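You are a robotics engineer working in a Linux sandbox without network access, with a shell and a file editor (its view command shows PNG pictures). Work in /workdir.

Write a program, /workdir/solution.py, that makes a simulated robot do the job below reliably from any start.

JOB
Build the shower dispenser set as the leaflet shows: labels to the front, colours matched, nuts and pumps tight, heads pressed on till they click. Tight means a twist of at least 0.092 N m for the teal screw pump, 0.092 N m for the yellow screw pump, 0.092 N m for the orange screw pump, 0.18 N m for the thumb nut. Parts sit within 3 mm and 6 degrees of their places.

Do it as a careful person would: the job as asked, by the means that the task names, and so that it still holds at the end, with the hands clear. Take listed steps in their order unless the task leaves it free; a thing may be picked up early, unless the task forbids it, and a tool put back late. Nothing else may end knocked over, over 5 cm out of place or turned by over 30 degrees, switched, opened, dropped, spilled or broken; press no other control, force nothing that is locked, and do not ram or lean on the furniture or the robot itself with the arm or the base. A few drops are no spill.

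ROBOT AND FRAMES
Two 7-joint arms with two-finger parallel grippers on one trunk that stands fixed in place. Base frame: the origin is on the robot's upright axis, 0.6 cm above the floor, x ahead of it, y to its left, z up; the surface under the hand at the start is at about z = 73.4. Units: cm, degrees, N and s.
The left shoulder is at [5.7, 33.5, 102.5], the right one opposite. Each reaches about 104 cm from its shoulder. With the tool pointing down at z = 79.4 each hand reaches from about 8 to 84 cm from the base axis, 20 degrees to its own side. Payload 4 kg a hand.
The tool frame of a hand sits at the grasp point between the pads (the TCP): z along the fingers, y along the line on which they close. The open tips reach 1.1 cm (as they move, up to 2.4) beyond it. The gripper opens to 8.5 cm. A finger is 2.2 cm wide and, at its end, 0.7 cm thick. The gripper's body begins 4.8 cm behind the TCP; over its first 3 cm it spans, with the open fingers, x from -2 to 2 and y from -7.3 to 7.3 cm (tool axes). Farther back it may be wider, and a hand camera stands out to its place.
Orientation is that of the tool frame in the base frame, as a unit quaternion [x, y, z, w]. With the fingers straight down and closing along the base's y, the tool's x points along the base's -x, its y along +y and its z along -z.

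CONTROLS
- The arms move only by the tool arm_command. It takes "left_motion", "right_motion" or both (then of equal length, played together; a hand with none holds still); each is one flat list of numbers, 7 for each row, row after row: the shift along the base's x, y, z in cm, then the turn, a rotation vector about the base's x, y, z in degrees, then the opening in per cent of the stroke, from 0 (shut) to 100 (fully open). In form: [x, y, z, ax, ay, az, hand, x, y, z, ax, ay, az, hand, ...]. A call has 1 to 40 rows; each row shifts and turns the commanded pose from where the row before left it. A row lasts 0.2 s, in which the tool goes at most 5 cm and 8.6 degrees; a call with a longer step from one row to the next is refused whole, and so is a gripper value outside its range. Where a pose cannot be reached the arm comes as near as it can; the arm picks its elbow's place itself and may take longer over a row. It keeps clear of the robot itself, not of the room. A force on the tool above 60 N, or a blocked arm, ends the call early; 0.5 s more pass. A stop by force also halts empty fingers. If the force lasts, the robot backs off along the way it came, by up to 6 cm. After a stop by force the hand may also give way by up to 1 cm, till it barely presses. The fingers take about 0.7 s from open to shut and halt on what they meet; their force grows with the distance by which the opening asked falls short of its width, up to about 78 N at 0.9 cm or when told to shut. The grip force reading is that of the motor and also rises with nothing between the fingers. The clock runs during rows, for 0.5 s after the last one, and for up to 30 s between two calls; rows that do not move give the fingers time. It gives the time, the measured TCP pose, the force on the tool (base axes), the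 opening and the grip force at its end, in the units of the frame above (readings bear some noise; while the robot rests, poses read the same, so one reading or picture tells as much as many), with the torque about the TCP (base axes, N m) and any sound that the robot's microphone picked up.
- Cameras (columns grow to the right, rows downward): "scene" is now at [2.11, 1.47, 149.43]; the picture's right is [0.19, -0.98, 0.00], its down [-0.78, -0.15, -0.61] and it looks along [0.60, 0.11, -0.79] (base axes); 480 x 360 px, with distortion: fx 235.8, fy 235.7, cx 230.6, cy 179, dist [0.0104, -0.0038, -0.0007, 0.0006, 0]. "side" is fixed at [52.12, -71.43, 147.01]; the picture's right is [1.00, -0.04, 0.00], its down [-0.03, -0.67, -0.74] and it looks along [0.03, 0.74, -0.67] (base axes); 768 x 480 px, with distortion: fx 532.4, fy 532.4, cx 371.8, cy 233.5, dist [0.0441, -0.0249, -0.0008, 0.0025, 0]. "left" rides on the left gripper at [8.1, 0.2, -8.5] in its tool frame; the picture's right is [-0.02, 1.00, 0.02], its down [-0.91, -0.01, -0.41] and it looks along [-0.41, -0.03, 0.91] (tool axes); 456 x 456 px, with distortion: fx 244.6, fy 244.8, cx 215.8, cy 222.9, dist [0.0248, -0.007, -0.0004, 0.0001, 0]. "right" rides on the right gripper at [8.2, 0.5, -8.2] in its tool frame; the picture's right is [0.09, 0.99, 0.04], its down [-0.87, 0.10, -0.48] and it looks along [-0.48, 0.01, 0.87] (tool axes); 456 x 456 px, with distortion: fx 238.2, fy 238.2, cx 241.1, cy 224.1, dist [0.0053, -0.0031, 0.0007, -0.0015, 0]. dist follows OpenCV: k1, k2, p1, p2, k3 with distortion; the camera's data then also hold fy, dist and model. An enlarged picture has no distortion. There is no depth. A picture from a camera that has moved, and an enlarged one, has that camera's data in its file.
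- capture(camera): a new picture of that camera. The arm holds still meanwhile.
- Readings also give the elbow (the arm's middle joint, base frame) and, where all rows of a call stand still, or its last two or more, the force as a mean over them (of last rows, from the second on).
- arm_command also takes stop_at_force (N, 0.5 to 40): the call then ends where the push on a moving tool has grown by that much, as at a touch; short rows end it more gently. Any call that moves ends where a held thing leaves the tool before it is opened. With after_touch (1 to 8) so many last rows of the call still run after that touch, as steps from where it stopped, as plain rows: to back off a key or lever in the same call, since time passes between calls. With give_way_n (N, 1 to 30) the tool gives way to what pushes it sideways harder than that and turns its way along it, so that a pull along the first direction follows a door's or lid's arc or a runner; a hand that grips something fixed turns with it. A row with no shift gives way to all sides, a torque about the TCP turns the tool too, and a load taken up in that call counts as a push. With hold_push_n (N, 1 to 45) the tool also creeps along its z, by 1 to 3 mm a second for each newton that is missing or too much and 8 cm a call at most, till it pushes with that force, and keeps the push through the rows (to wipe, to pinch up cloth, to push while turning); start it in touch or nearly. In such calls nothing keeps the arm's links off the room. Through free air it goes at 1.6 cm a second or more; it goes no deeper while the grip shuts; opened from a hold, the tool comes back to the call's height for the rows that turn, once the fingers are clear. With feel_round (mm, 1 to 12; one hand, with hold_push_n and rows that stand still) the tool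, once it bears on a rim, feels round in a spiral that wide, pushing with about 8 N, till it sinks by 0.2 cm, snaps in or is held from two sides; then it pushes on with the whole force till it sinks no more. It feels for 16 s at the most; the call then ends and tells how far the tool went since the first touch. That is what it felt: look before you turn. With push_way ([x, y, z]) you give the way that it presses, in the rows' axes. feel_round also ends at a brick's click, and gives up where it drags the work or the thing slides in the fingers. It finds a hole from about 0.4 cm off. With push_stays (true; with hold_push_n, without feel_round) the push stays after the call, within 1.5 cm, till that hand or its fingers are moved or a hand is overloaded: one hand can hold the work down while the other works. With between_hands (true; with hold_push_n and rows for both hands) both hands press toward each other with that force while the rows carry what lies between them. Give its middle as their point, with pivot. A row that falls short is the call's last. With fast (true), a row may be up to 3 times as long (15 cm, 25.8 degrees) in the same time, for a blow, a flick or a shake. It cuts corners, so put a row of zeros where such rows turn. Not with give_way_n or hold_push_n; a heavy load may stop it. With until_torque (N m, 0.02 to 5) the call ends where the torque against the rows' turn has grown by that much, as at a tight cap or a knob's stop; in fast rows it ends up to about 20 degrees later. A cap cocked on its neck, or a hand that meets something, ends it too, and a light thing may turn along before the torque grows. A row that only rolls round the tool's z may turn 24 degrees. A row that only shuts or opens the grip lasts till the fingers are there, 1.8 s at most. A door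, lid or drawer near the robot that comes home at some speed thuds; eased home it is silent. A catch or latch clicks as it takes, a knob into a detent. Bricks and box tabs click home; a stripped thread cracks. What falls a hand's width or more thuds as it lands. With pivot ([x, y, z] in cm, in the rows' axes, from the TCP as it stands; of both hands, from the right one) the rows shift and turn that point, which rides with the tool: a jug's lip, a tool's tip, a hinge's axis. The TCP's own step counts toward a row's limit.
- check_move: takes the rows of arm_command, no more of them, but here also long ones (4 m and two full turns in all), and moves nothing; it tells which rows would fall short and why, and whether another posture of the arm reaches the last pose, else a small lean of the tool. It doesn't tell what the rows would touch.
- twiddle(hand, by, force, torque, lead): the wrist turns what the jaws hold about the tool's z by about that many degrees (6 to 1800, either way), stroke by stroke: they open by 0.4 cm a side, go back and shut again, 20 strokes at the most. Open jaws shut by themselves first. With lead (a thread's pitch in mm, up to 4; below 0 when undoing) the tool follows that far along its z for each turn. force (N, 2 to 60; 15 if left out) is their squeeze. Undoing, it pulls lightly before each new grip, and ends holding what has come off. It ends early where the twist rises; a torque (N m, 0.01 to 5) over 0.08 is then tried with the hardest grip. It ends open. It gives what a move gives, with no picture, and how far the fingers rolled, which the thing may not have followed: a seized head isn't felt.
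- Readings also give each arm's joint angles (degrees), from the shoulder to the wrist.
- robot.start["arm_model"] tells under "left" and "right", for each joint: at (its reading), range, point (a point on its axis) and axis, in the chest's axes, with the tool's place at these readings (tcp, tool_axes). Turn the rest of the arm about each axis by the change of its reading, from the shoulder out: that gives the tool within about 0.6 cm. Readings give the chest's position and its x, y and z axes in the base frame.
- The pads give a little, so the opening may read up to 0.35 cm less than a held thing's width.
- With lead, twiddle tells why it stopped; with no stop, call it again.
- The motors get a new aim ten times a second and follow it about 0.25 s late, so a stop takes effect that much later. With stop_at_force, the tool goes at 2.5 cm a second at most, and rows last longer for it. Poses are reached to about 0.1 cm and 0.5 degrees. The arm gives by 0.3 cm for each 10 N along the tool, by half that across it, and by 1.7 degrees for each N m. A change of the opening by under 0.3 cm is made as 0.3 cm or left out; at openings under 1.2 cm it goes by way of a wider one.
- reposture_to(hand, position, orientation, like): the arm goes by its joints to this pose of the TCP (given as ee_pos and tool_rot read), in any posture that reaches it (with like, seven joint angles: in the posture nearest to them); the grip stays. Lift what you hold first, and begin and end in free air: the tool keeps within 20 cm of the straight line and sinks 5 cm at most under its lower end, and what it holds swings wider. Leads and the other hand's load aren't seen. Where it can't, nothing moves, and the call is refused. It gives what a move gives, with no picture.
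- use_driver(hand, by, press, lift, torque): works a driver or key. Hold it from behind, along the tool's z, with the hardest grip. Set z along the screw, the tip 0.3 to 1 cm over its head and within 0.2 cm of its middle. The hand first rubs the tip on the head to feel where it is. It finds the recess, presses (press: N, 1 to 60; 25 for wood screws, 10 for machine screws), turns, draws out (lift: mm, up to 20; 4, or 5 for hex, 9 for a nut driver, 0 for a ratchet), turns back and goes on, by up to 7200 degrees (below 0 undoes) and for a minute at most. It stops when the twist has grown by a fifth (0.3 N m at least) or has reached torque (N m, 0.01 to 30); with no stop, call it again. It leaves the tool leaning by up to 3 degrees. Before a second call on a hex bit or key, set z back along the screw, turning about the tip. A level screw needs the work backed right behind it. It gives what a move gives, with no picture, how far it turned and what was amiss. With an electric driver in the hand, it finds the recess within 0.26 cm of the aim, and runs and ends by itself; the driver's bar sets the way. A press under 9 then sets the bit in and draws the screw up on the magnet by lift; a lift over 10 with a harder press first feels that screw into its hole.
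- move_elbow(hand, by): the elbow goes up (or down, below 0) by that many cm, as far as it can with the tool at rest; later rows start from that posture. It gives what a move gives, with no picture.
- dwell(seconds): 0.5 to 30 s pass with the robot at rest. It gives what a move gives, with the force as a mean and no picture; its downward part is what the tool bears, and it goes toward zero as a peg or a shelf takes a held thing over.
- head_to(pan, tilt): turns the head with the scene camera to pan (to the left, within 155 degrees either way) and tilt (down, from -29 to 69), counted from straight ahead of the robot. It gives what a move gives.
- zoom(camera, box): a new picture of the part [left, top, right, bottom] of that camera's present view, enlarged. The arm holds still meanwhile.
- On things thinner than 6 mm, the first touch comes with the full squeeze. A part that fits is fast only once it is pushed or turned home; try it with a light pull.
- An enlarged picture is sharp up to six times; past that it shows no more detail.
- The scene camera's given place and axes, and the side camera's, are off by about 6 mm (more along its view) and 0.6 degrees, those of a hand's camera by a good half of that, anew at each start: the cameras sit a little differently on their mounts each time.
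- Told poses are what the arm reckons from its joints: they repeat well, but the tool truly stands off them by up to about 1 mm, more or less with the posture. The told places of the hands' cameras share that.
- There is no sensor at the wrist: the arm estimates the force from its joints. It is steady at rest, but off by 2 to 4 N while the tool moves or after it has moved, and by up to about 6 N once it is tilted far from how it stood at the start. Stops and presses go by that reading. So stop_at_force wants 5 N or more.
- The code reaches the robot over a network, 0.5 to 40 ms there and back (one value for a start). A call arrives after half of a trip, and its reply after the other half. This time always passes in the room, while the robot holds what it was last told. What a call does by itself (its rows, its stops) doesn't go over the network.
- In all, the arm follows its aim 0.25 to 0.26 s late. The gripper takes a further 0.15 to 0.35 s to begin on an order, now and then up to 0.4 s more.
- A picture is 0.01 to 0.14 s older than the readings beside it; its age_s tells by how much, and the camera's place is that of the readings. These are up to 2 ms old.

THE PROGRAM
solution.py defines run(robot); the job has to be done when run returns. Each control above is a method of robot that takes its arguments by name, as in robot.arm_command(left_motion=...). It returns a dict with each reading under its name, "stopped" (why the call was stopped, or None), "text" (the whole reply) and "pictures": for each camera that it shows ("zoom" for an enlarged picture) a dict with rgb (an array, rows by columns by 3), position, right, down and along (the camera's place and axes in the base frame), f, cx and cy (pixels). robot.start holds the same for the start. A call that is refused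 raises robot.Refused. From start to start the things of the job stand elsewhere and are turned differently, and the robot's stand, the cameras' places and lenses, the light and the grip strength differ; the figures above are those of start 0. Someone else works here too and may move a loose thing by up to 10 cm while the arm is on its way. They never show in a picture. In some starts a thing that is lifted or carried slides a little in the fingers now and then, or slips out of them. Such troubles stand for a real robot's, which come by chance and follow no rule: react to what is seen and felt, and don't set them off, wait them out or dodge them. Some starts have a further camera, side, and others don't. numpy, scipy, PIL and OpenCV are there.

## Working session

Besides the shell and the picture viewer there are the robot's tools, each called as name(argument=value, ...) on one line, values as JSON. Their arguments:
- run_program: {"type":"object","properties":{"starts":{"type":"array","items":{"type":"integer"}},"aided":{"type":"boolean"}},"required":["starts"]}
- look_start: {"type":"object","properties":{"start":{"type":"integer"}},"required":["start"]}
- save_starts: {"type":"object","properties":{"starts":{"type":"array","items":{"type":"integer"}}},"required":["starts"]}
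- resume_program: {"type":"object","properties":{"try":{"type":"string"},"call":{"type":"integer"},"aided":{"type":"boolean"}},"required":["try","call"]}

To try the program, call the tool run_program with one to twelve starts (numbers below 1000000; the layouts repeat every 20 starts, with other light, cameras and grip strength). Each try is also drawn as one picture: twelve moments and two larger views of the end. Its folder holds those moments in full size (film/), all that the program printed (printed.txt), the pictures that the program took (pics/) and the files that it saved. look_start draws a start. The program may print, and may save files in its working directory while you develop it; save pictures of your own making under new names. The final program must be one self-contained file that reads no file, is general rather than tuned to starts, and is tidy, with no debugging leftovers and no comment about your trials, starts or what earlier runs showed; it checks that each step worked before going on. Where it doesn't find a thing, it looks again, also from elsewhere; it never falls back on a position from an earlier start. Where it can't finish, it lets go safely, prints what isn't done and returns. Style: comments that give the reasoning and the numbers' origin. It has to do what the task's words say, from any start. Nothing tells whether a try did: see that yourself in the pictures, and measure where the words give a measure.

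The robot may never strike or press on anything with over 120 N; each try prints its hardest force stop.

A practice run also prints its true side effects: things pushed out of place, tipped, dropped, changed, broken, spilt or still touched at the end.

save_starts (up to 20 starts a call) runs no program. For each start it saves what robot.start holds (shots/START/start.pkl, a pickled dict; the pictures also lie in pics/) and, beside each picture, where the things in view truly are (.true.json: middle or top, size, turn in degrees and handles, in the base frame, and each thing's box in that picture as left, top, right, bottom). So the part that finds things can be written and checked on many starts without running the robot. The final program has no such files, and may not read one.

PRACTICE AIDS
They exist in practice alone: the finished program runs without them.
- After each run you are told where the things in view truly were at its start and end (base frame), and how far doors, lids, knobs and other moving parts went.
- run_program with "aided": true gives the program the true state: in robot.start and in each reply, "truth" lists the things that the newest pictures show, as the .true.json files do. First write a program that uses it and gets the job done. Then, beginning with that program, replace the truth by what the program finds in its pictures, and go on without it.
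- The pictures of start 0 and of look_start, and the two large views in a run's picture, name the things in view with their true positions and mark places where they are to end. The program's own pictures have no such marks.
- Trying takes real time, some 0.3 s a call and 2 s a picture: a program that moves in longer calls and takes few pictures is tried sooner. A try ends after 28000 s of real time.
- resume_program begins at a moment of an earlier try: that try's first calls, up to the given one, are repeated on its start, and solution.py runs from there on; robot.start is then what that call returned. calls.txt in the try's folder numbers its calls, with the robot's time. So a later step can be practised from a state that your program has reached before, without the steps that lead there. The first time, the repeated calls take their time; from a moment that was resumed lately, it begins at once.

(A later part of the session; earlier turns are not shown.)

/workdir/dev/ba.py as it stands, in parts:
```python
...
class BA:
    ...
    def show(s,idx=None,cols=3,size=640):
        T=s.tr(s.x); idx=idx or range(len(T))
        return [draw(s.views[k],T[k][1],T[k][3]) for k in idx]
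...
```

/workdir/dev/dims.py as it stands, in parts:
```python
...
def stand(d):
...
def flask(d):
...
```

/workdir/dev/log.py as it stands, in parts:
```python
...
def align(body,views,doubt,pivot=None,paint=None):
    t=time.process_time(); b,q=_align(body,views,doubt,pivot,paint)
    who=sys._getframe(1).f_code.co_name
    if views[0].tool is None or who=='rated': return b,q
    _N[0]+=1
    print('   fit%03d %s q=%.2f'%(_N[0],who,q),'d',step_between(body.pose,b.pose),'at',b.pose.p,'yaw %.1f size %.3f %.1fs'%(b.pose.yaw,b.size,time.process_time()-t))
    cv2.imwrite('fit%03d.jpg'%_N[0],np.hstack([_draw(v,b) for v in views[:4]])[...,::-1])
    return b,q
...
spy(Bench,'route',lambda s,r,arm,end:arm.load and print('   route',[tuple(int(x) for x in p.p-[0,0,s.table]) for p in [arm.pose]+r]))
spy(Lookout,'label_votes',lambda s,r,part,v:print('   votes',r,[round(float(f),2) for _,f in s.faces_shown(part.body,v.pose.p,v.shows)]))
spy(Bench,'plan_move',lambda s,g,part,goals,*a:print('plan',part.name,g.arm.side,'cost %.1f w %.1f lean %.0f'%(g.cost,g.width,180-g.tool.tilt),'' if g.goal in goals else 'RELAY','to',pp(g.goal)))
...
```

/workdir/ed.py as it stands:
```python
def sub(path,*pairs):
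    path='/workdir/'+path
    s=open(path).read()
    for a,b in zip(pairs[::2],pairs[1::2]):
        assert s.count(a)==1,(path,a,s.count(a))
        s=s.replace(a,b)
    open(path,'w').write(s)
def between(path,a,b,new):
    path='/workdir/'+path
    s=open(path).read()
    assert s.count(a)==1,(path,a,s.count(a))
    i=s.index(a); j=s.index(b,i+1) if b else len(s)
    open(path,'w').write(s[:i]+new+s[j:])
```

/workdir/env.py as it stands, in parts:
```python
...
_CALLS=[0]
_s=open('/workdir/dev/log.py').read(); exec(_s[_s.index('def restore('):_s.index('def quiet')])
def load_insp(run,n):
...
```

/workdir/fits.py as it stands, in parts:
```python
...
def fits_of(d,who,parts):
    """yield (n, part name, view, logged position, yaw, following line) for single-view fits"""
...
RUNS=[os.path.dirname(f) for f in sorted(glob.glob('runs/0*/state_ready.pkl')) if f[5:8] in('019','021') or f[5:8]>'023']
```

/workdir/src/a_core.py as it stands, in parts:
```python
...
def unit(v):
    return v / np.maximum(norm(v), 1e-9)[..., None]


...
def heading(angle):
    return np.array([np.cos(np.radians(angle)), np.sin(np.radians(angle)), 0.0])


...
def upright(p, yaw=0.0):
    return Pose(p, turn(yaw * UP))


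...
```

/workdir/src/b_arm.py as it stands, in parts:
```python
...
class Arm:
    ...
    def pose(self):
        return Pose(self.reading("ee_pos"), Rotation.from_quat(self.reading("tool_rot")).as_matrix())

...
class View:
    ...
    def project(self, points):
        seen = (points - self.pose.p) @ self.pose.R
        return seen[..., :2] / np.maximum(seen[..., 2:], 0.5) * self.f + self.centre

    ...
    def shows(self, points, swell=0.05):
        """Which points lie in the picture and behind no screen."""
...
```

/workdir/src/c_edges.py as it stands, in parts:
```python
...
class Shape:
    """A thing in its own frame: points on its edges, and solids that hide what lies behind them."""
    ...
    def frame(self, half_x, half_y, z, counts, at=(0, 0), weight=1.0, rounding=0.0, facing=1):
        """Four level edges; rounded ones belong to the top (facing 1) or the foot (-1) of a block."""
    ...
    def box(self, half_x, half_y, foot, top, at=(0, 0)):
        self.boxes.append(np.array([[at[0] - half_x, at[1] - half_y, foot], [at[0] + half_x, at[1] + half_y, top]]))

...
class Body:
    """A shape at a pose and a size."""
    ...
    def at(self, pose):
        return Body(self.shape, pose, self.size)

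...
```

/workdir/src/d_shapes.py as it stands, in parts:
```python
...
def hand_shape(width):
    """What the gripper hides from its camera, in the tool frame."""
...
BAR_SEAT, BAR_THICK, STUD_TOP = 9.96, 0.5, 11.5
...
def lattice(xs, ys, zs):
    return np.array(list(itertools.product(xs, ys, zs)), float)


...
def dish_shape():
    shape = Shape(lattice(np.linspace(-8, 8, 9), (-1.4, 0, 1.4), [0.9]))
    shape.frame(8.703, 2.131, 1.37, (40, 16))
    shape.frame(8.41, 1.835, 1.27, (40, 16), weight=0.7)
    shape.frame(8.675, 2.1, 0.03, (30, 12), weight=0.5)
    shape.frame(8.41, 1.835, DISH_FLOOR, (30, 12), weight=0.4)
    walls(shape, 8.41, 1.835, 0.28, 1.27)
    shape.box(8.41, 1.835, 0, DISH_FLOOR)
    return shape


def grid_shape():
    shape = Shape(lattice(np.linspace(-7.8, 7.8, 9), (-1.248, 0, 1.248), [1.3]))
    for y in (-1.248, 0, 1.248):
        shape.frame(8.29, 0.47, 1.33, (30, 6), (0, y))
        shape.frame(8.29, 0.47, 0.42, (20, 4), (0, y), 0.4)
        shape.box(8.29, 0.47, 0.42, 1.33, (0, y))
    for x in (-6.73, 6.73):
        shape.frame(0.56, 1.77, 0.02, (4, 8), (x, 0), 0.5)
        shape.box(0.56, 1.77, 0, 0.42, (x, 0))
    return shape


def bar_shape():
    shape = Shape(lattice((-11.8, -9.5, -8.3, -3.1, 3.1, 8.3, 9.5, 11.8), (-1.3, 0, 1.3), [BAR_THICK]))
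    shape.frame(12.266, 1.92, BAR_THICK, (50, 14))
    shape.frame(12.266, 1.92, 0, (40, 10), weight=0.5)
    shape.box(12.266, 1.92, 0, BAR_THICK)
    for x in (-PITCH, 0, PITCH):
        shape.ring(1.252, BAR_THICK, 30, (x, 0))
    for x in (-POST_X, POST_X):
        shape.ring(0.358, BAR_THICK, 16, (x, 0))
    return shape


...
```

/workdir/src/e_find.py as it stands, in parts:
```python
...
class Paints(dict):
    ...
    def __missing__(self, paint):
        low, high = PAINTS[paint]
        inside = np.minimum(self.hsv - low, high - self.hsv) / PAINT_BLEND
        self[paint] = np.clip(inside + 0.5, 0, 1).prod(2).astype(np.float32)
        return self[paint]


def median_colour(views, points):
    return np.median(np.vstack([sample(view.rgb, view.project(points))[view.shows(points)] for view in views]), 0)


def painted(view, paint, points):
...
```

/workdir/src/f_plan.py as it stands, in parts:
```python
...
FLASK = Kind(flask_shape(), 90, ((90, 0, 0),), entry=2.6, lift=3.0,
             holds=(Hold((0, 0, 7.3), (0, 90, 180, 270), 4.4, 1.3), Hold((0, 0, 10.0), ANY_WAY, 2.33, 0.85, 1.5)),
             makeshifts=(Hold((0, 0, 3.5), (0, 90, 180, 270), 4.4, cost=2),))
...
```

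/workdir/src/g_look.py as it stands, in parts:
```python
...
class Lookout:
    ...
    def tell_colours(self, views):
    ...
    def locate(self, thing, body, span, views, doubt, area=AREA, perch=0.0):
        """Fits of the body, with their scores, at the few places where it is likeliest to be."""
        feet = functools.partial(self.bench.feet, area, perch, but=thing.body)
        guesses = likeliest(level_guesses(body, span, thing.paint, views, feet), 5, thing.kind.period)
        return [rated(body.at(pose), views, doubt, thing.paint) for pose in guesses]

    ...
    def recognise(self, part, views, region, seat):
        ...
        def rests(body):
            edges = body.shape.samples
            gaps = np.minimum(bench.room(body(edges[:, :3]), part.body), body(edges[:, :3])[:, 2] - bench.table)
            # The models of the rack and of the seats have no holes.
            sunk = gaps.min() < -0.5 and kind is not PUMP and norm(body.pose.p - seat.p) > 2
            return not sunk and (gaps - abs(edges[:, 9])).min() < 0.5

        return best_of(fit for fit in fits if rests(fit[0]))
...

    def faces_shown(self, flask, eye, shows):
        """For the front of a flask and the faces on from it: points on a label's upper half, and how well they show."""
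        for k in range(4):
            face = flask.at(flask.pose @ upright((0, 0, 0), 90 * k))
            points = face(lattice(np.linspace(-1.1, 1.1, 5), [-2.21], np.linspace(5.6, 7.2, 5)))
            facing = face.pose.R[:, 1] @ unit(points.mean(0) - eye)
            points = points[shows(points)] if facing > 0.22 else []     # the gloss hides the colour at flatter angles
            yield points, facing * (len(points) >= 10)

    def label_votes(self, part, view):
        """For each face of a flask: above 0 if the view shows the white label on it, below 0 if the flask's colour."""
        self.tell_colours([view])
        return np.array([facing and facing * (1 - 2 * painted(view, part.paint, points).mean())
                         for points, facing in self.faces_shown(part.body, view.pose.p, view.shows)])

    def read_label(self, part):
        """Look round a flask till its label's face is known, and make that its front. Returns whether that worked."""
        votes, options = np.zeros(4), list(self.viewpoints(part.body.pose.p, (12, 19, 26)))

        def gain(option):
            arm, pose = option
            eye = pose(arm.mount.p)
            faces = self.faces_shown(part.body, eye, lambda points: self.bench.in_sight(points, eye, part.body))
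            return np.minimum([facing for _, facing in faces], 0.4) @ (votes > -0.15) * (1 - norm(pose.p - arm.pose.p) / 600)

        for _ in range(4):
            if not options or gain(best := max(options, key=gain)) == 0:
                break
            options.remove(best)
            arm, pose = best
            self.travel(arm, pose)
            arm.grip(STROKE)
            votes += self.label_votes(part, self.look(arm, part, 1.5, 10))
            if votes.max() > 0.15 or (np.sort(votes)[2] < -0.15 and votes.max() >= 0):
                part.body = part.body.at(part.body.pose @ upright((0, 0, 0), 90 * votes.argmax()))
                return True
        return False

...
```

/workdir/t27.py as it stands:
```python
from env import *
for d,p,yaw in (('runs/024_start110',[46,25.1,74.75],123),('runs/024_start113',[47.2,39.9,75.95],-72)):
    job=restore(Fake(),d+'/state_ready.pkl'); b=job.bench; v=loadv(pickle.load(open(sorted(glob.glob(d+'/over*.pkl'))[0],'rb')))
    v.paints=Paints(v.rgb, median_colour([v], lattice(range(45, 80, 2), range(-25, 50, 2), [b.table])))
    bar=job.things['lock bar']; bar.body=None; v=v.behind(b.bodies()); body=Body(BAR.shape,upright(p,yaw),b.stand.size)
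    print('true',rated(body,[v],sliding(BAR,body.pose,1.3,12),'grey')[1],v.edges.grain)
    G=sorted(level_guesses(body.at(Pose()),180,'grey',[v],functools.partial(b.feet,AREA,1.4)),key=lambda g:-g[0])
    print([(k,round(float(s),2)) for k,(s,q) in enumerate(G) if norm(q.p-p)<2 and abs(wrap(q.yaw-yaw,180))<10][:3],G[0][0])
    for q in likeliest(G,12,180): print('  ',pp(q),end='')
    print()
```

View /workdir/pics/m.png

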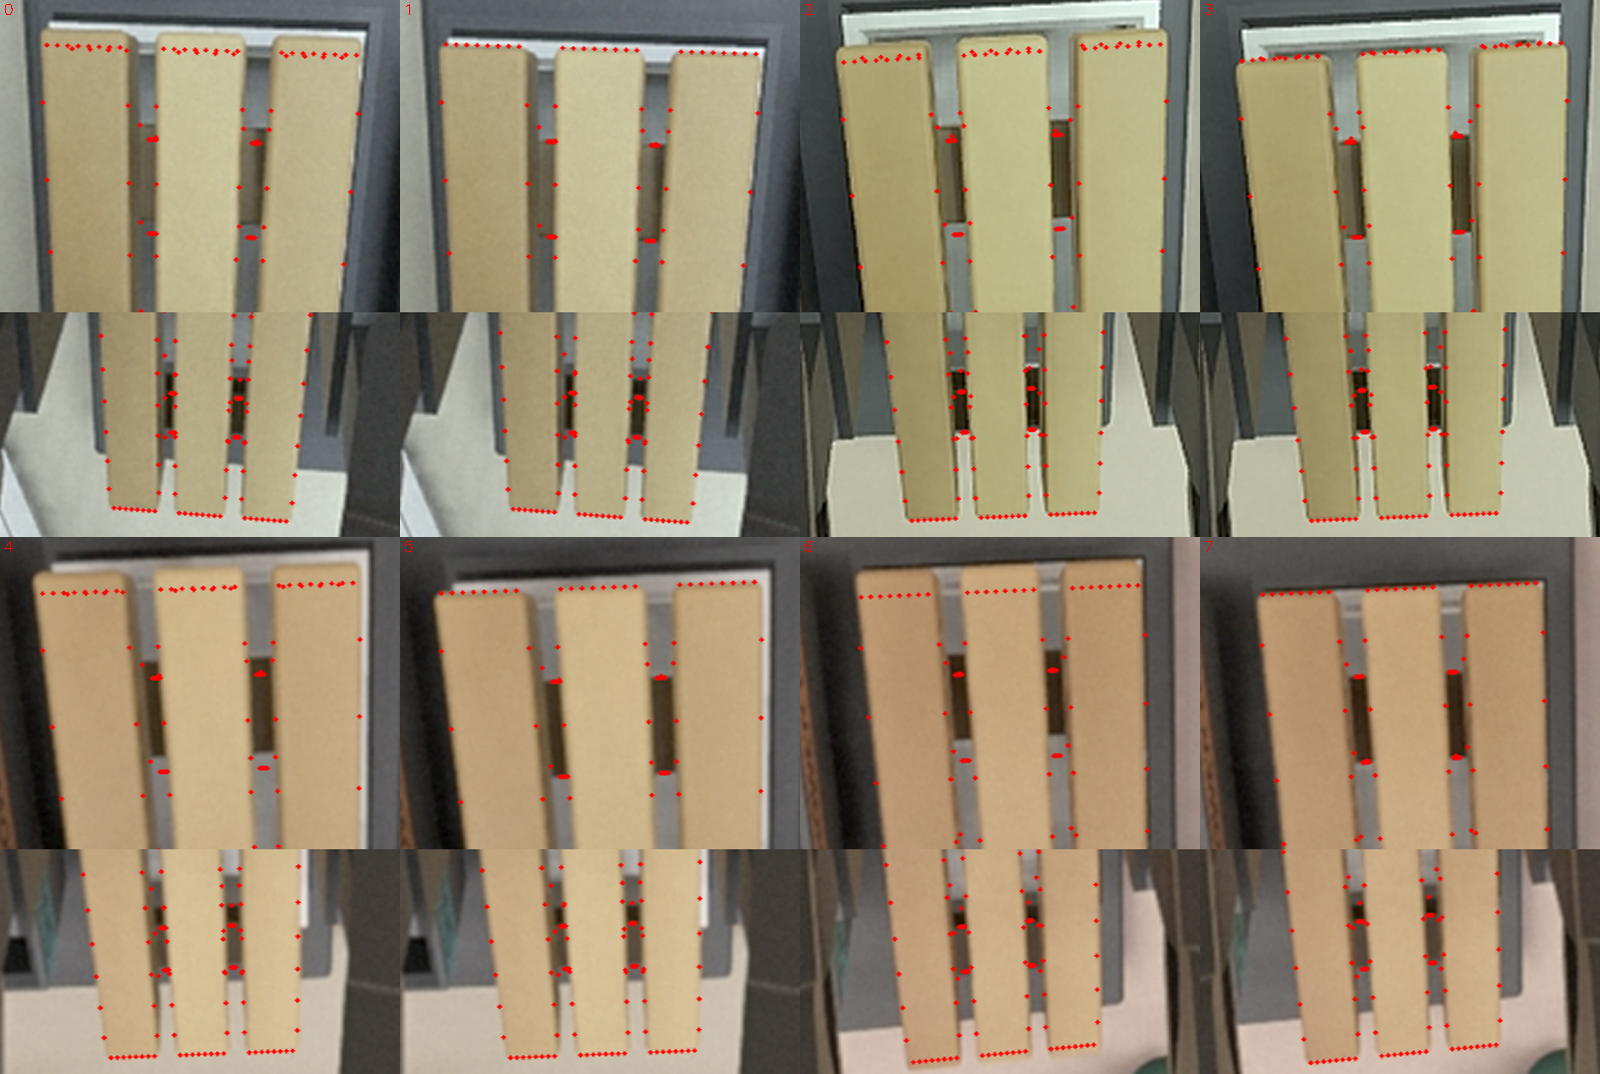

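```bash
cd /workdir && python - <<'E'
from ed import *
between('src/d_shapes.py','def grid_shape():','def bar_shape','''def grid_shape():
    shape = Shape(lattice(np.linspace(-7.8, 7.8, 9), (-1.248, 0, 1.248), [1.3]))
    for y in (-1.248, 0, 1.248):
        shape.frame(8.26, 0.47, 1.33, (20, 8), (0, y))
        shape.frame(8.26, 0.47, 0.42, (14, 4), (0, y), 0.4)
        shape.box(8.26, 0.47, 0.42, 1.33, (0, y))
    for x in (-6.73, 6.73):
        shape.frame(0.56, 1.77, 0.02, (4, 8), (x, 0), 0.5)
        shape.box(0.56, 1.77, 0, 0.42, (x, 0))
        for y in (-0.624, 0.624):       # the battens as they show between the slats
            shape.frame(0.56, 0.06, 0.42, (0, 6), (x, y))
    return shape


''')
sub('src/d_shapes.py',"(-1.3, 0, 1.3), [BAR_THICK]))","(-1.3, 0, 1.3), [BAR_THICK]),\n                  lattice((-12, -6, 0, 6, 12), (-4.5, 4.5), [0]))",
"(-1.4, 0, 1.4), [0.9]))","(-1.4, 0, 1.4), [0.9]), lattice((-8, -4, 0, 4, 8), (-5, 5), [0]))")
between('src/g_look.py','    def faces_shown(','    def read_label(','''    def faces_shown(self, flask, eye, shows):
        """For the front of a flask and the faces on from it: points on a label's upper half, points just above it,
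        and how well they show.
        """
        for k in range(4):
            face = flask.at(flask.pose @ upright((0, 0, 0), 90 * k))
            on, above = (face(lattice(np.linspace(-1.1, 1.1, 5), [-2.21], zs)) for zs in (np.linspace(5.6, 7.2, 5), (7.9, 8.2)))
            facing = face.pose.R[:, 1] @ unit(on.mean(0) - eye)
            on, above = on[shows(on)], above[shows(above)]
            # The gloss hides the colour at flat angles.
            yield on, above, facing * (facing > 0.22 and len(on) >= 10 and len(above) >= 3)

    def label_votes(self, part, view):
        """For each face of a flask: above 0 if the view shows the white label on it, below 0 if the flask's colour."""
        self.tell_colours([view])

        def paleness(on, above):
            there, own = (view.paints.tint(view.project(points)) for points in (on, above))
            # A bare face has over 0.8 of the tint that it has higher up, a label under 0.6.
            return np.clip((0.7 * own - there) @ own / 0.015, -1, 1)

        return np.array([facing and facing * paleness(on, above)
                         for on, above, facing in self.faces_shown(part.body, view.pose.p, view.shows)])

''')
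sub('src/g_look.py','[facing for _, facing in faces]','[facing for _, _, facing in faces]',
'views, feet), 5, thing.kind.period)','views, feet), 15 // len(views), thing.kind.period)',
'.min() < 0.5\n','.min() < 0.5 + kind.perch\n')
sub('dev/log.py','for _,f in s.faces_shown','for _,_,f in s.faces_shown')
sub('src/e_find.py','''        return self[paint]
''','''        return self[paint]

    def tint(self, pixels):
        """The median colour at these pixels, as a vector: its direction is the hue, its length the saturation."""
        columns, rows = pixels.astype(int).T
        return np.median([saturation * heading(hue) for hue, saturation, _ in self.hsv[rows, columns]], 0)
''')
E
cat > t29.py <<'E'
from fits import *
R=[]
for d in RUNS:
    for n,part,v,p,yaw,dd,nxt,job in fits_of(d,'look',['flask']):
        if 'votes' not in nxt: continue
        b,q=align(Body(FLASK.shape,upright(p,yaw),job.bench.stand.size),[v],[1,1,0,0,0,4,0]); v.screens=[Body(hand_shape(8.5),v.tool)]
        part.body=b; V=job.label_votes(part,v)
        for k,(on,ab,f) in enumerate(job.faces_shown(b,v.pose.p,v.shows)):
            if f>0:
                t,o=(v.paints.tint(v.project(x)) for x in (on,ab)); R.append((t@o/(o@o),V[k]/f,part.paint[0],d[5:],n,k))
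R.sort(); print(len(R),sum(r[1]>0 for r in R)); [print('%.2f %.2f'%r[:2],*r[2:]) for r in R if .3<r[0]<.88 or abs(r[1])<1]
E
python t29.py; python t27.py | cut -c1-200; grep -a "best\|survey" runs/024_start105/log.txt | tail -n +9 | head -6 | cut -c1-200; grep -a "best" runs/024_start105/log.txt | grep -a pump | awk '{print $6}' | sort -r | head -5; /usr/bin/time -f %MkB python t18.py 024_start105:107 
```

```text
124 40
0.30 1.00 y 019_start1 35 0
0.84 -1.00 t 024_start105 24 2
0.85 -1.00 y 021_start6 34 0
0.87 -0.62 t 024_start107 36 2
0.87 -1.00 t 024_start100 25 3
0.88 -1.00 t 024_start110 24 3
true 0.6809877520461961 2.036666989326477
[(0, 0.66), (1, 0.66), (2, 0.65)] 0.6616638817516305
   [45.39 24.79 74.76] yaw 129 tilt 0   [69.56 -5.44 74.76] yaw 95 tilt 0   [ 69.56 -11.48  74.76] yaw 95 tilt 0   [ 69.56 -17.52  74.76] yaw 95 tilt 0   [99.79 40.5  74.76] yaw 86 tilt 0   [ 70.77 -2
true 0.5209308193345609 2.7597919702529907
[(5, 0.54), (6, 0.54), (7, 0.54)] 0.5940187609779028
   [69.14  8.74 76.  ] yaw 52 tilt 0   [71.79 12.73 76.  ] yaw 60 tilt 0   [46.56 39.29 76.  ] yaw 103 tilt 0   [65.15  0.78 76.  ] yaw 77 tilt 0   [ 91.71 -31.1   76.  ] yaw 86 tilt 0   [66.48  8.74 
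second thumb nut(1) 0.51; best 0.51; inspect fit096 second thumb nut [64.57 17.77 84.58] yaw 0 tilt 0
teal pump(0) 0.16; teal pump(1) 0.25; survey fit108 ('teal', 'yellow', 'orange') missing [] doubtful ['carton', 'teal pump']
teal pump(1) 0.08; teal pump(0) 0.00; best 0.08; inspect fit109 teal pump None
teal pump(1) 0.11; teal pump(0) 0.00; best 0.11; inspect fit110 teal pump None
teal pump(1) 0.06; teal pump(0) 0.25; best 0.25; inspect fit111 teal pump [49.82  9.92 84.68] yaw 0 tilt 0
teal pump(1) 0.13; teal pump(0) 0.07; best 0.13; inspect fit112 teal pump None
0.40;
0.26;
0.25;
0.25;
0.25;bash: /usr/bin/time: No such file or directory
```

```bash
cd /workdir && wc -l src/*.py dev/*.py && cat src/a_core.py src/b_arm.py
```

```text
   131 src/a_core.py
   297 src/b_arm.py
   353 src/c_edges.py
   234 src/d_shapes.py
   114 src/e_find.py
   331 src/f_plan.py
   367 src/g_look.py
   360 src/h_job.py
     9 dev/aid.py
    50 dev/ba.py
    27 dev/base0.py
    19 dev/cap1.py
    49 dev/cap2.py
    22 dev/cap3.py
     8 dev/common.py
    90 dev/dims.py
   116 dev/log.py
     2 dev/x1.py
    15 dev/x2.py
    33 dev/x3.py
    34 dev/x4.py
  2661 total
import copy
import dataclasses
import functools
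import itertools

import cv2
import numpy as np
from scipy import ndimage
from scipy.spatial.transform import Rotation

UP = np.array([0.0, 0.0, 1.0])
FINGERS_DOWN = np.diag([-1.0, 1.0, -1.0])


class Setback(Exception):
    """A step did not work out; it may be tried again."""


class Slip(Setback):
    """What the hand carried has fallen, from this place."""

    def __init__(self, message, place):
        super().__init__(message)
        self.place = place


# ---------------------------------------------------------------- geometry

def wrap(angle, period=360.0):
    return (angle + period / 2) % period - period / 2


def norm(v):
    return np.linalg.norm(v, axis=-1)


def unit(v):
    return v / np.maximum(norm(v), 1e-9)[..., None]


def bearing(v):
    return np.degrees(np.arctan2(v[..., 1], v[..., 0]))


def heading(angle):
    return np.array([np.cos(np.radians(angle)), np.sin(np.radians(angle)), 0.0])


def turn(vector):
    """Matrix of a rotation vector in degrees."""
    return cv2.Rodrigues(np.radians(np.asarray(vector, float)))[0]


def turn_of(matrix):
    return Rotation.from_matrix(matrix).as_rotvec(degrees=True)


def lean_of(axis):
    """The level rotation vector that takes the upright into this direction."""
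    about = np.cross(UP, axis)
    return unit(about) * np.degrees(np.arctan2(norm(about), axis[2]))


class Pose:
    """A place and a rotation, or an array of such. a @ b chains two of them; a(points) maps points."""

    def __init__(self, p=(0, 0, 0), R=None):
        self.p = np.array(p, float)
        self.R = np.eye(3) if R is None else np.array(R, float)

    def __matmul__(self, other):
        return Pose((self.R @ other.p[..., None])[..., 0] + self.p, self.R @ other.R)

    def __getitem__(self, index):
        return Pose(self.p[index], self.R[index])

    def __call__(self, points):
        return np.asarray(points, float) @ self.R.T + self.p

    def inv(self):
        return Pose(-self.R.T @ self.p, self.R.T)

    def moved(self, shift):
        return Pose(self.p + shift, self.R)

    def raised(self, by):
        return self.moved(np.multiply.outer(by, UP))

    def at_height(self, z):
        return self.raised(z - self.p[2])

    def turned(self, vector, about=None):
        about = self.p if about is None else about
        return Pose(about + turn(vector) @ (self.p - about), turn(vector) @ self.R)

    @property
    def yaw(self):
        return bearing(self.R[:, 0])

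    @property
    def tilt(self):
        return np.degrees(np.arccos(np.clip(self.R[..., 2, 2], -1, 1)))


def stacked(poses):
    return Pose([pose.p for pose in poses], [pose.R for pose in poses])


def step_between(a, b):
    """The shift and the turn that lead from one pose to another."""
    return np.r_[b.p - a.p, turn_of(b.R @ a.R.T)]


def angle_between(a, b, period):
    """How far two poses of a thing are turned apart, if it looks the same every `period` degrees (0: it is round)."""
    off = a.inv() @ b
    return max(off.tilt, abs(wrap(off.yaw, period)) if period else 0)


def upright(p, yaw=0.0):
    return Pose(p, turn(yaw * UP))


def tool_pose(p, yaw, lean=(0, 0, 0)):
    """Fingers down, the camera trailing behind the heading `yaw`, then leant over."""
    return Pose(p, turn(lean) @ turn(yaw * UP) @ FINGERS_DOWN)


def yaw_and_lean(pose):
    lean = lean_of(-pose.R[:, 2])
    return bearing(-(turn(-lean) @ pose.R)[:, 0]), lean


# ---------------------------------------------------------------- arms

STROKE = 8.5
ROW_CM, ROW_DEG, ROLL_DEG = 4.8, 8.3, 22.0      # just under the limits of a row


def tip_reach(width):
    """How far the finger tips stand beyond the TCP at this opening.

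    Each finger rides on a 5.75 cm link; this gives the stated 1.1 cm open and 2.4 cm shut.
    """
    return np.sqrt(5.75 ** 2 - (width / 2 - 0.57) ** 2) - 3.3


class Link:
    """Passes calls to the robot and keeps its newest readings."""

    def __init__(self, robot):
        self.robot = robot
        self.now = dict(robot.start)

    def call(self, name, **arguments):
        try:
            reply = getattr(self.robot, name)(**arguments)
        except self.robot.Refused as refusal:
            raise Setback(f"{name} was refused: {refusal}") from None
        self.now.update(reply)
        return reply


class Arm:
    """One arm with its gripper and camera."""

    def __init__(self, link, side):
        self.link, self.side = link, side
        self.sign = 1 if side == "left" else -1
        model = link.now["arm_model"][side]
        joints = np.array(model["point"])
        self.shoulder = joints[1] + link.now["chest position"]
        self.upper, self.lower = norm(joints[3] - joints[1]), norm(joints[5] - joints[3])
        self.hand_length = norm(np.array(model["tcp"]) - joints[5])
        self.opening = STROKE
        self.lens = link.now["pictures"][side]
        self.told_mount = self.pose.inv() @ told_pose(self.lens)
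        self.correction = Pose()
        self.rest = tool_pose([44, 62 * self.sign, 104], 180)      # where it hides nothing from the head's camera
        self.load = None        # the body in the fingers, in the tool frame
        self.source = None      # the pose from which it was taken
        self.balked = False     # whether a move has fallen short in its present posture

    def reading(self, name):
        return np.array(self.link.now[f"{self.side}_{name}"], float)

    @property
    def pose(self):
        return Pose(self.reading("ee_pos"), Rotation.from_quat(self.reading("tool_rot")).as_matrix())

    @property
    def width(self):
        return float(self.reading("grip_width"))

    @property
    def twist(self):
        return self.reading("moment")[2]

    @property
    def mount(self):
        return self.told_mount @ self.correction

    def correct_camera(self, change, views):
        """Shift and turn the camera in the tool frame, also in views that it has already taken."""
        self.correction = self.told_mount.inv() @ change @ self.mount
        for view in views:
            view.pose = view.tool @ self.mount

    def wrist(self, pose):
        """The wrist joint as seen from the shoulder."""
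        return pose.p - self.hand_length * pose.R[..., 2] - self.shoulder

    def slack(self, pose):
        """Centimetres by which the pose lies inside the arm's reach."""
        wrist = self.wrist(pose)
        from_other = wrist[..., :2] + [0, 2 * self.shoulder[1]]
        # A nearly straight elbow tracks badly, and so does a wrist close over the shoulder or near the other arm.
        return np.min([self.upper + self.lower - 1.0 - norm(wrist), norm(wrist[..., :2]) - 16.0, norm(wrist) - 26.0,
                       norm(from_other) - 22.0], 0)

    def drawn_in(self, pose):
        """The nearest pose at this height that is in reach: shifted toward the middle of the reach, or leaning less."""
        yaw, lean = yaw_and_lean(pose)
        inward = -heading(bearing(self.wrist(pose))) * np.sign(norm(self.wrist(pose)[:2]) - 40)
        changes = sorted(itertools.product(range(40), np.arange(0, norm(lean) + 0.01, 3)), key=lambda pair: 3 * pair[0] + pair[1])
        options = (tool_pose(pose.p + by * inward, yaw, lean - less * unit(lean)) for by, less in changes)
        return next((option for option in options if self.can_reach(option, 0)), pose)

    def forearm(self, pose):
        """The forearm's direction, with the elbow on top."""
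        wrist = self.wrist(pose)
        along, span = unit(wrist), norm(wrist)[..., None]
        cosine = np.clip((span ** 2 + self.lower ** 2 - self.upper ** 2) / (2 * span * self.lower), -1, 1)
        return cosine * along - np.sqrt(1 - cosine ** 2) * unit(UP - along[..., 2:] * along)

    def roll(self, pose):
        """Where the last joint would stand in its range (0 to 360).

        Its two stops meet where the camera points back along the forearm.
        """
        return bearing(-(self.forearm(pose)[..., None] * pose.R).sum(-2)) % 360

    @property
    def roll_now(self):
        return 180 - self.sign * self.reading("joint angles")[6]

    @property
    def wound_up(self):
        """Whether the posture has drifted far from the one with the elbow on top, on which all plans count."""
        angles, pose = self.reading("joint angles"), self.pose
        elbow = self.shoulder + self.wrist(pose) - self.lower * self.forearm(pose)
        return self.balked or abs(angles[[0, 2, 4]]).max() > 100 or norm(self.reading("elbow") - elbow) > 18

    def unwind(self, height):
        """Rise to this height, and take the plain posture in front of the shoulder."""
        self.balked = False
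        self.send(self.rows_through([self.drawn_in(self.pose.at_height(height))]))
        plain = tool_pose([45, 25 * self.sign, height], 180)
        self.link.call("reposture_to", hand=self.side, position=plain.p.tolist(),
                       orientation=Rotation.from_matrix(plain.R).as_quat().tolist(), like=[10, 20, 0, 80, 0, 80, 0])

    def can_reach(self, pose, margin=25.0):
        forearm, fingers = self.forearm(pose), pose.R[..., 2]
        ahead = (forearm * fingers).sum(-1)
        drooping = (np.cross(unit(np.cross(UP, self.wrist(pose))), forearm) * fingers).sum(-1)
        # The wrist bends by 112 degrees at most, and flips over where it is nearly straight or bent upward.
        return ((self.slack(pose) >= 0) & (-0.37 < ahead) & (ahead < 0.975) & (drooping > -0.2 * np.sqrt(abs(1 - ahead ** 2)))
                & (abs(self.roll(pose) - 180) < 180 - margin))

    def legs(self, poses, step=ROW_CM):
        """Straight legs through the poses, cut into rows; each turns the way that the wrist's stops allow."""
        here, roll = self.pose, self.roll_now
        for there in poses:
            (yaw, lean), (end_yaw, end_lean) = yaw_and_lean(here), yaw_and_lean(there)

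            def leg(spin):
                count = int(max(norm(there.p - here.p) / step, (abs(spin) + norm(end_lean - lean)) / ROW_DEG)) + 1
                return [tool_pose(here.p + t * (there.p - here.p), yaw + t * spin, lean + t * (end_lean - lean))
                        for t in np.linspace(0, 1, count + 1)]

            short = leg(wrap(end_yaw - yaw))
            rolled = wrap(np.diff(self.roll(stacked(short)))).sum()
            extra = 360 * round((self.roll(there) - roll - rolled) / 360) if abs(rolled) > 12 else 0
            yield leg(wrap(end_yaw - yaw) + extra) if extra else short
            here, roll = there, roll + rolled + extra

    def rows_through(self, poses, step=ROW_CM):
        rows = []
        for leg in self.legs(poses, step):
            # The arm follows a quarter second late: a still row keeps it from cutting the corner.
            rows += [np.zeros(6)] + [step_between(a, b) for a, b in zip(leg, leg[1:])]
        return rows[1:]

    def send(self, rows, **options):
        """Play rows of shift and turn; returns the last reply."""
        percent = float(np.clip(100 * self.opening / STROKE, 0, 100))
        for first in range(0, len(rows), 40):
            flat = [float(x) for row in rows[first:first + 40] for x in (*row, percent)]
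            reply = self.link.call("arm_command", **{f"{self.side}_motion": flat}, **options)
            if self.load is not None and (self.width < 0.08 or "left the tool" in (reply["stopped"] or "")):
                self.load = None
                raise Slip("it slipped out of the fingers", self.pose.p)
            if reply["stopped"]:
                break
        return reply

    def move(self, *poses, step=ROW_CM):
        """Go through the poses in free air."""
        for way in (poses, poses[-1:]):
            # The arm overshoots by up to 0.3 cm, and a picture taken at once would still show that.
            reply = self.send(self.rows_through(way, step) + [np.zeros(6)] * 2)
            if reply["stopped"]:
                raise Setback(f"the {self.side} arm was stopped: {reply['stopped']}")
            miss = step_between(self.pose, poses[-1])
            if norm(miss[:3]) < 0.5 and norm(miss[3:]) < 2:
                return
            if norm(miss[:3]) > 4:
                break
        self.balked = True
        raise Setback(f"the {self.side} arm fell short of its aim")

    def feel_to(self, pose, step=0.3, force=7.0):
        """Go slowly to the pose, but stop at a touch. Returns whether the way was free."""
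        step = max(step, norm(pose.p - self.pose.p) / 39)
        return not self.send(self.rows_through([pose], step), stop_at_force=force)["stopped"]

    def settle(self, pose, within=0.04, tries=4):
        """Nudge the tool onto the pose: the joints stick, and a move ends about 0.1 cm off."""
        for _ in range(tries):
            miss = step_between(self.pose, pose)
            if norm(miss[:2]) < within and abs(miss[2]) < 2 * within and norm(miss[3:]) < 10 * within:
                return
            self.send([miss * 0.8])

    def swivel(self, axis, angle, rise=0.0, pace=ROLL_DEG, **options):
        """Turn about the upright line through a point, rising meanwhile. Returns the angle turned."""
        start = self.pose
        yaw, lean = yaw_and_lean(start)
        count = int(abs(angle) / (pace if norm(lean) < 1 else ROW_DEG)) + 1
        path = [start.turned(t * angle * UP, axis).raised(t * rise) for t in np.linspace(0, 1, count + 1)]
        self.send([step_between(a, b) for a, b in zip(path, path[1:])], **options)
        return angle / 2 + wrap(yaw_and_lean(self.pose)[0] - yaw - angle / 2)

    def grip(self, width):
        self.opening = float(np.clip(width, 0, STROKE))
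        return self.send([np.zeros(6)])

    def photo(self, points=None):
        """A picture of the hand camera, enlarged so that these points fill it."""
        size = np.array(self.lens["rgb"].shape[1::-1]) - 1.0
        low, high = np.zeros(2), size
        if points is not None:
            seen = (self.pose @ self.mount).inv()(points)
            pixels = seen[:, :2] / np.maximum(seen[:, 2:], 1.0) * self.lens["f"] + [self.lens["cx"], self.lens["cy"]]
            low, high = np.clip(pixels.min(0), 0, size), np.clip(pixels.max(0), 0, size)
        half = size / 2 * np.clip(((high - low) / size).max(), 1 / 6, 0.98)     # sharp up to six times
        picture = enlarge(self.link, self.side, np.clip((low + high) / 2, half, size - half), half)
        told = told_pose(picture)
        return View(picture, told @ self.correction, told @ self.told_mount.inv(), self.width)


# ---------------------------------------------------------------- pictures

def told_pose(picture):
    axes = np.array([picture["right"], picture["down"], picture["along"]]).T
    return Pose(picture["position"], Rotation.from_matrix(axes).as_matrix())


def enlarge(link, camera, middle, half):
    """Enlarged pictures have no distortion, so even a whole view is taken as one."""
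    box = [float(x) for x in (*(middle - half), *(middle + half))]
    return link.call("zoom", camera=camera, box=box)["pictures"]["zoom"]


class View:
    """A picture with its camera and, for a hand camera, the tool's pose and opening."""

    def __init__(self, picture, pose, tool=None, width=None):
        self.rgb, self.f = picture["rgb"], picture["f"]
        self.centre = np.array([picture["cx"], picture["cy"]])
        self.pose, self.tool, self.width = pose, tool, width
        self.screens = []       # bodies that may hide what is looked for
        self.edges = Edges(self.rgb)
        self.paints = None

    def behind(self, screens):
        view = copy.copy(self)
        view.screens = screens
        return view

    def from_tool(self):
        """The same picture with the tool frame as its world."""
        view = self.behind([body.at(self.tool.inv() @ body.pose) for body in self.screens])
        view.pose, view.tool = self.tool.inv() @ self.pose, Pose()
        return view

    def project(self, points):
        seen = (points - self.pose.p) @ self.pose.R
        return seen[..., :2] / np.maximum(seen[..., 2:], 0.5) * self.f + self.centre

    def on_level(self, pixels, z):
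        """Where the rays through these pixels meet the height z."""
        flat = (np.asarray(pixels, float) - self.centre) / self.f
        rays = np.concatenate([flat, np.ones_like(flat[..., :1])], -1) @ self.pose.R.T
        return self.pose.p + rays * ((z - self.pose.p[2]) / np.minimum(rays[..., 2:], -0.05))

    def shows(self, points, swell=0.05):
        """Which points lie in the picture and behind no screen."""
        pixels = self.project(points)
        shown = ((pixels > 3) & (pixels < np.array(self.rgb.shape[1::-1]) - 4)).all(-1)
        for screen in self.screens:
            shown[shown] = ~screen.hides(points[shown], self.pose.p, swell)
        return shown


def mosaic(views):
    """Join enlarged pictures taken from one place into one."""
    f = min(view.f for view in views)
    corners = np.vstack([(np.array([[0, 0], view.rgb.shape[1::-1]]) - view.centre) * f / view.f for view in views])
    centre, size = -corners.min(0), tuple(np.ptp(corners, axis=0).astype(int))
    total = 0
    for view in views:
        rows, columns = (np.minimum(np.arange(n), np.arange(n)[::-1]) + 1e-4 for n in view.rgb.shape[:2])
        weighted = np.dstack([view.rgb, np.ones(view.rgb.shape[:2])]) * np.outer(rows, columns)[..., None]
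        warp = np.column_stack([np.eye(2) * f / view.f, centre - view.centre * f / view.f])
        total = total + cv2.warpAffine(weighted, warp, size, borderMode=cv2.BORDER_REPLICATE)
    rgb = np.round(total[..., :3] / total[..., 3:]).astype(np.uint8)
    return View({"rgb": rgb, "f": f, "cx": centre[0], "cy": centre[1]}, views[0].pose)
```

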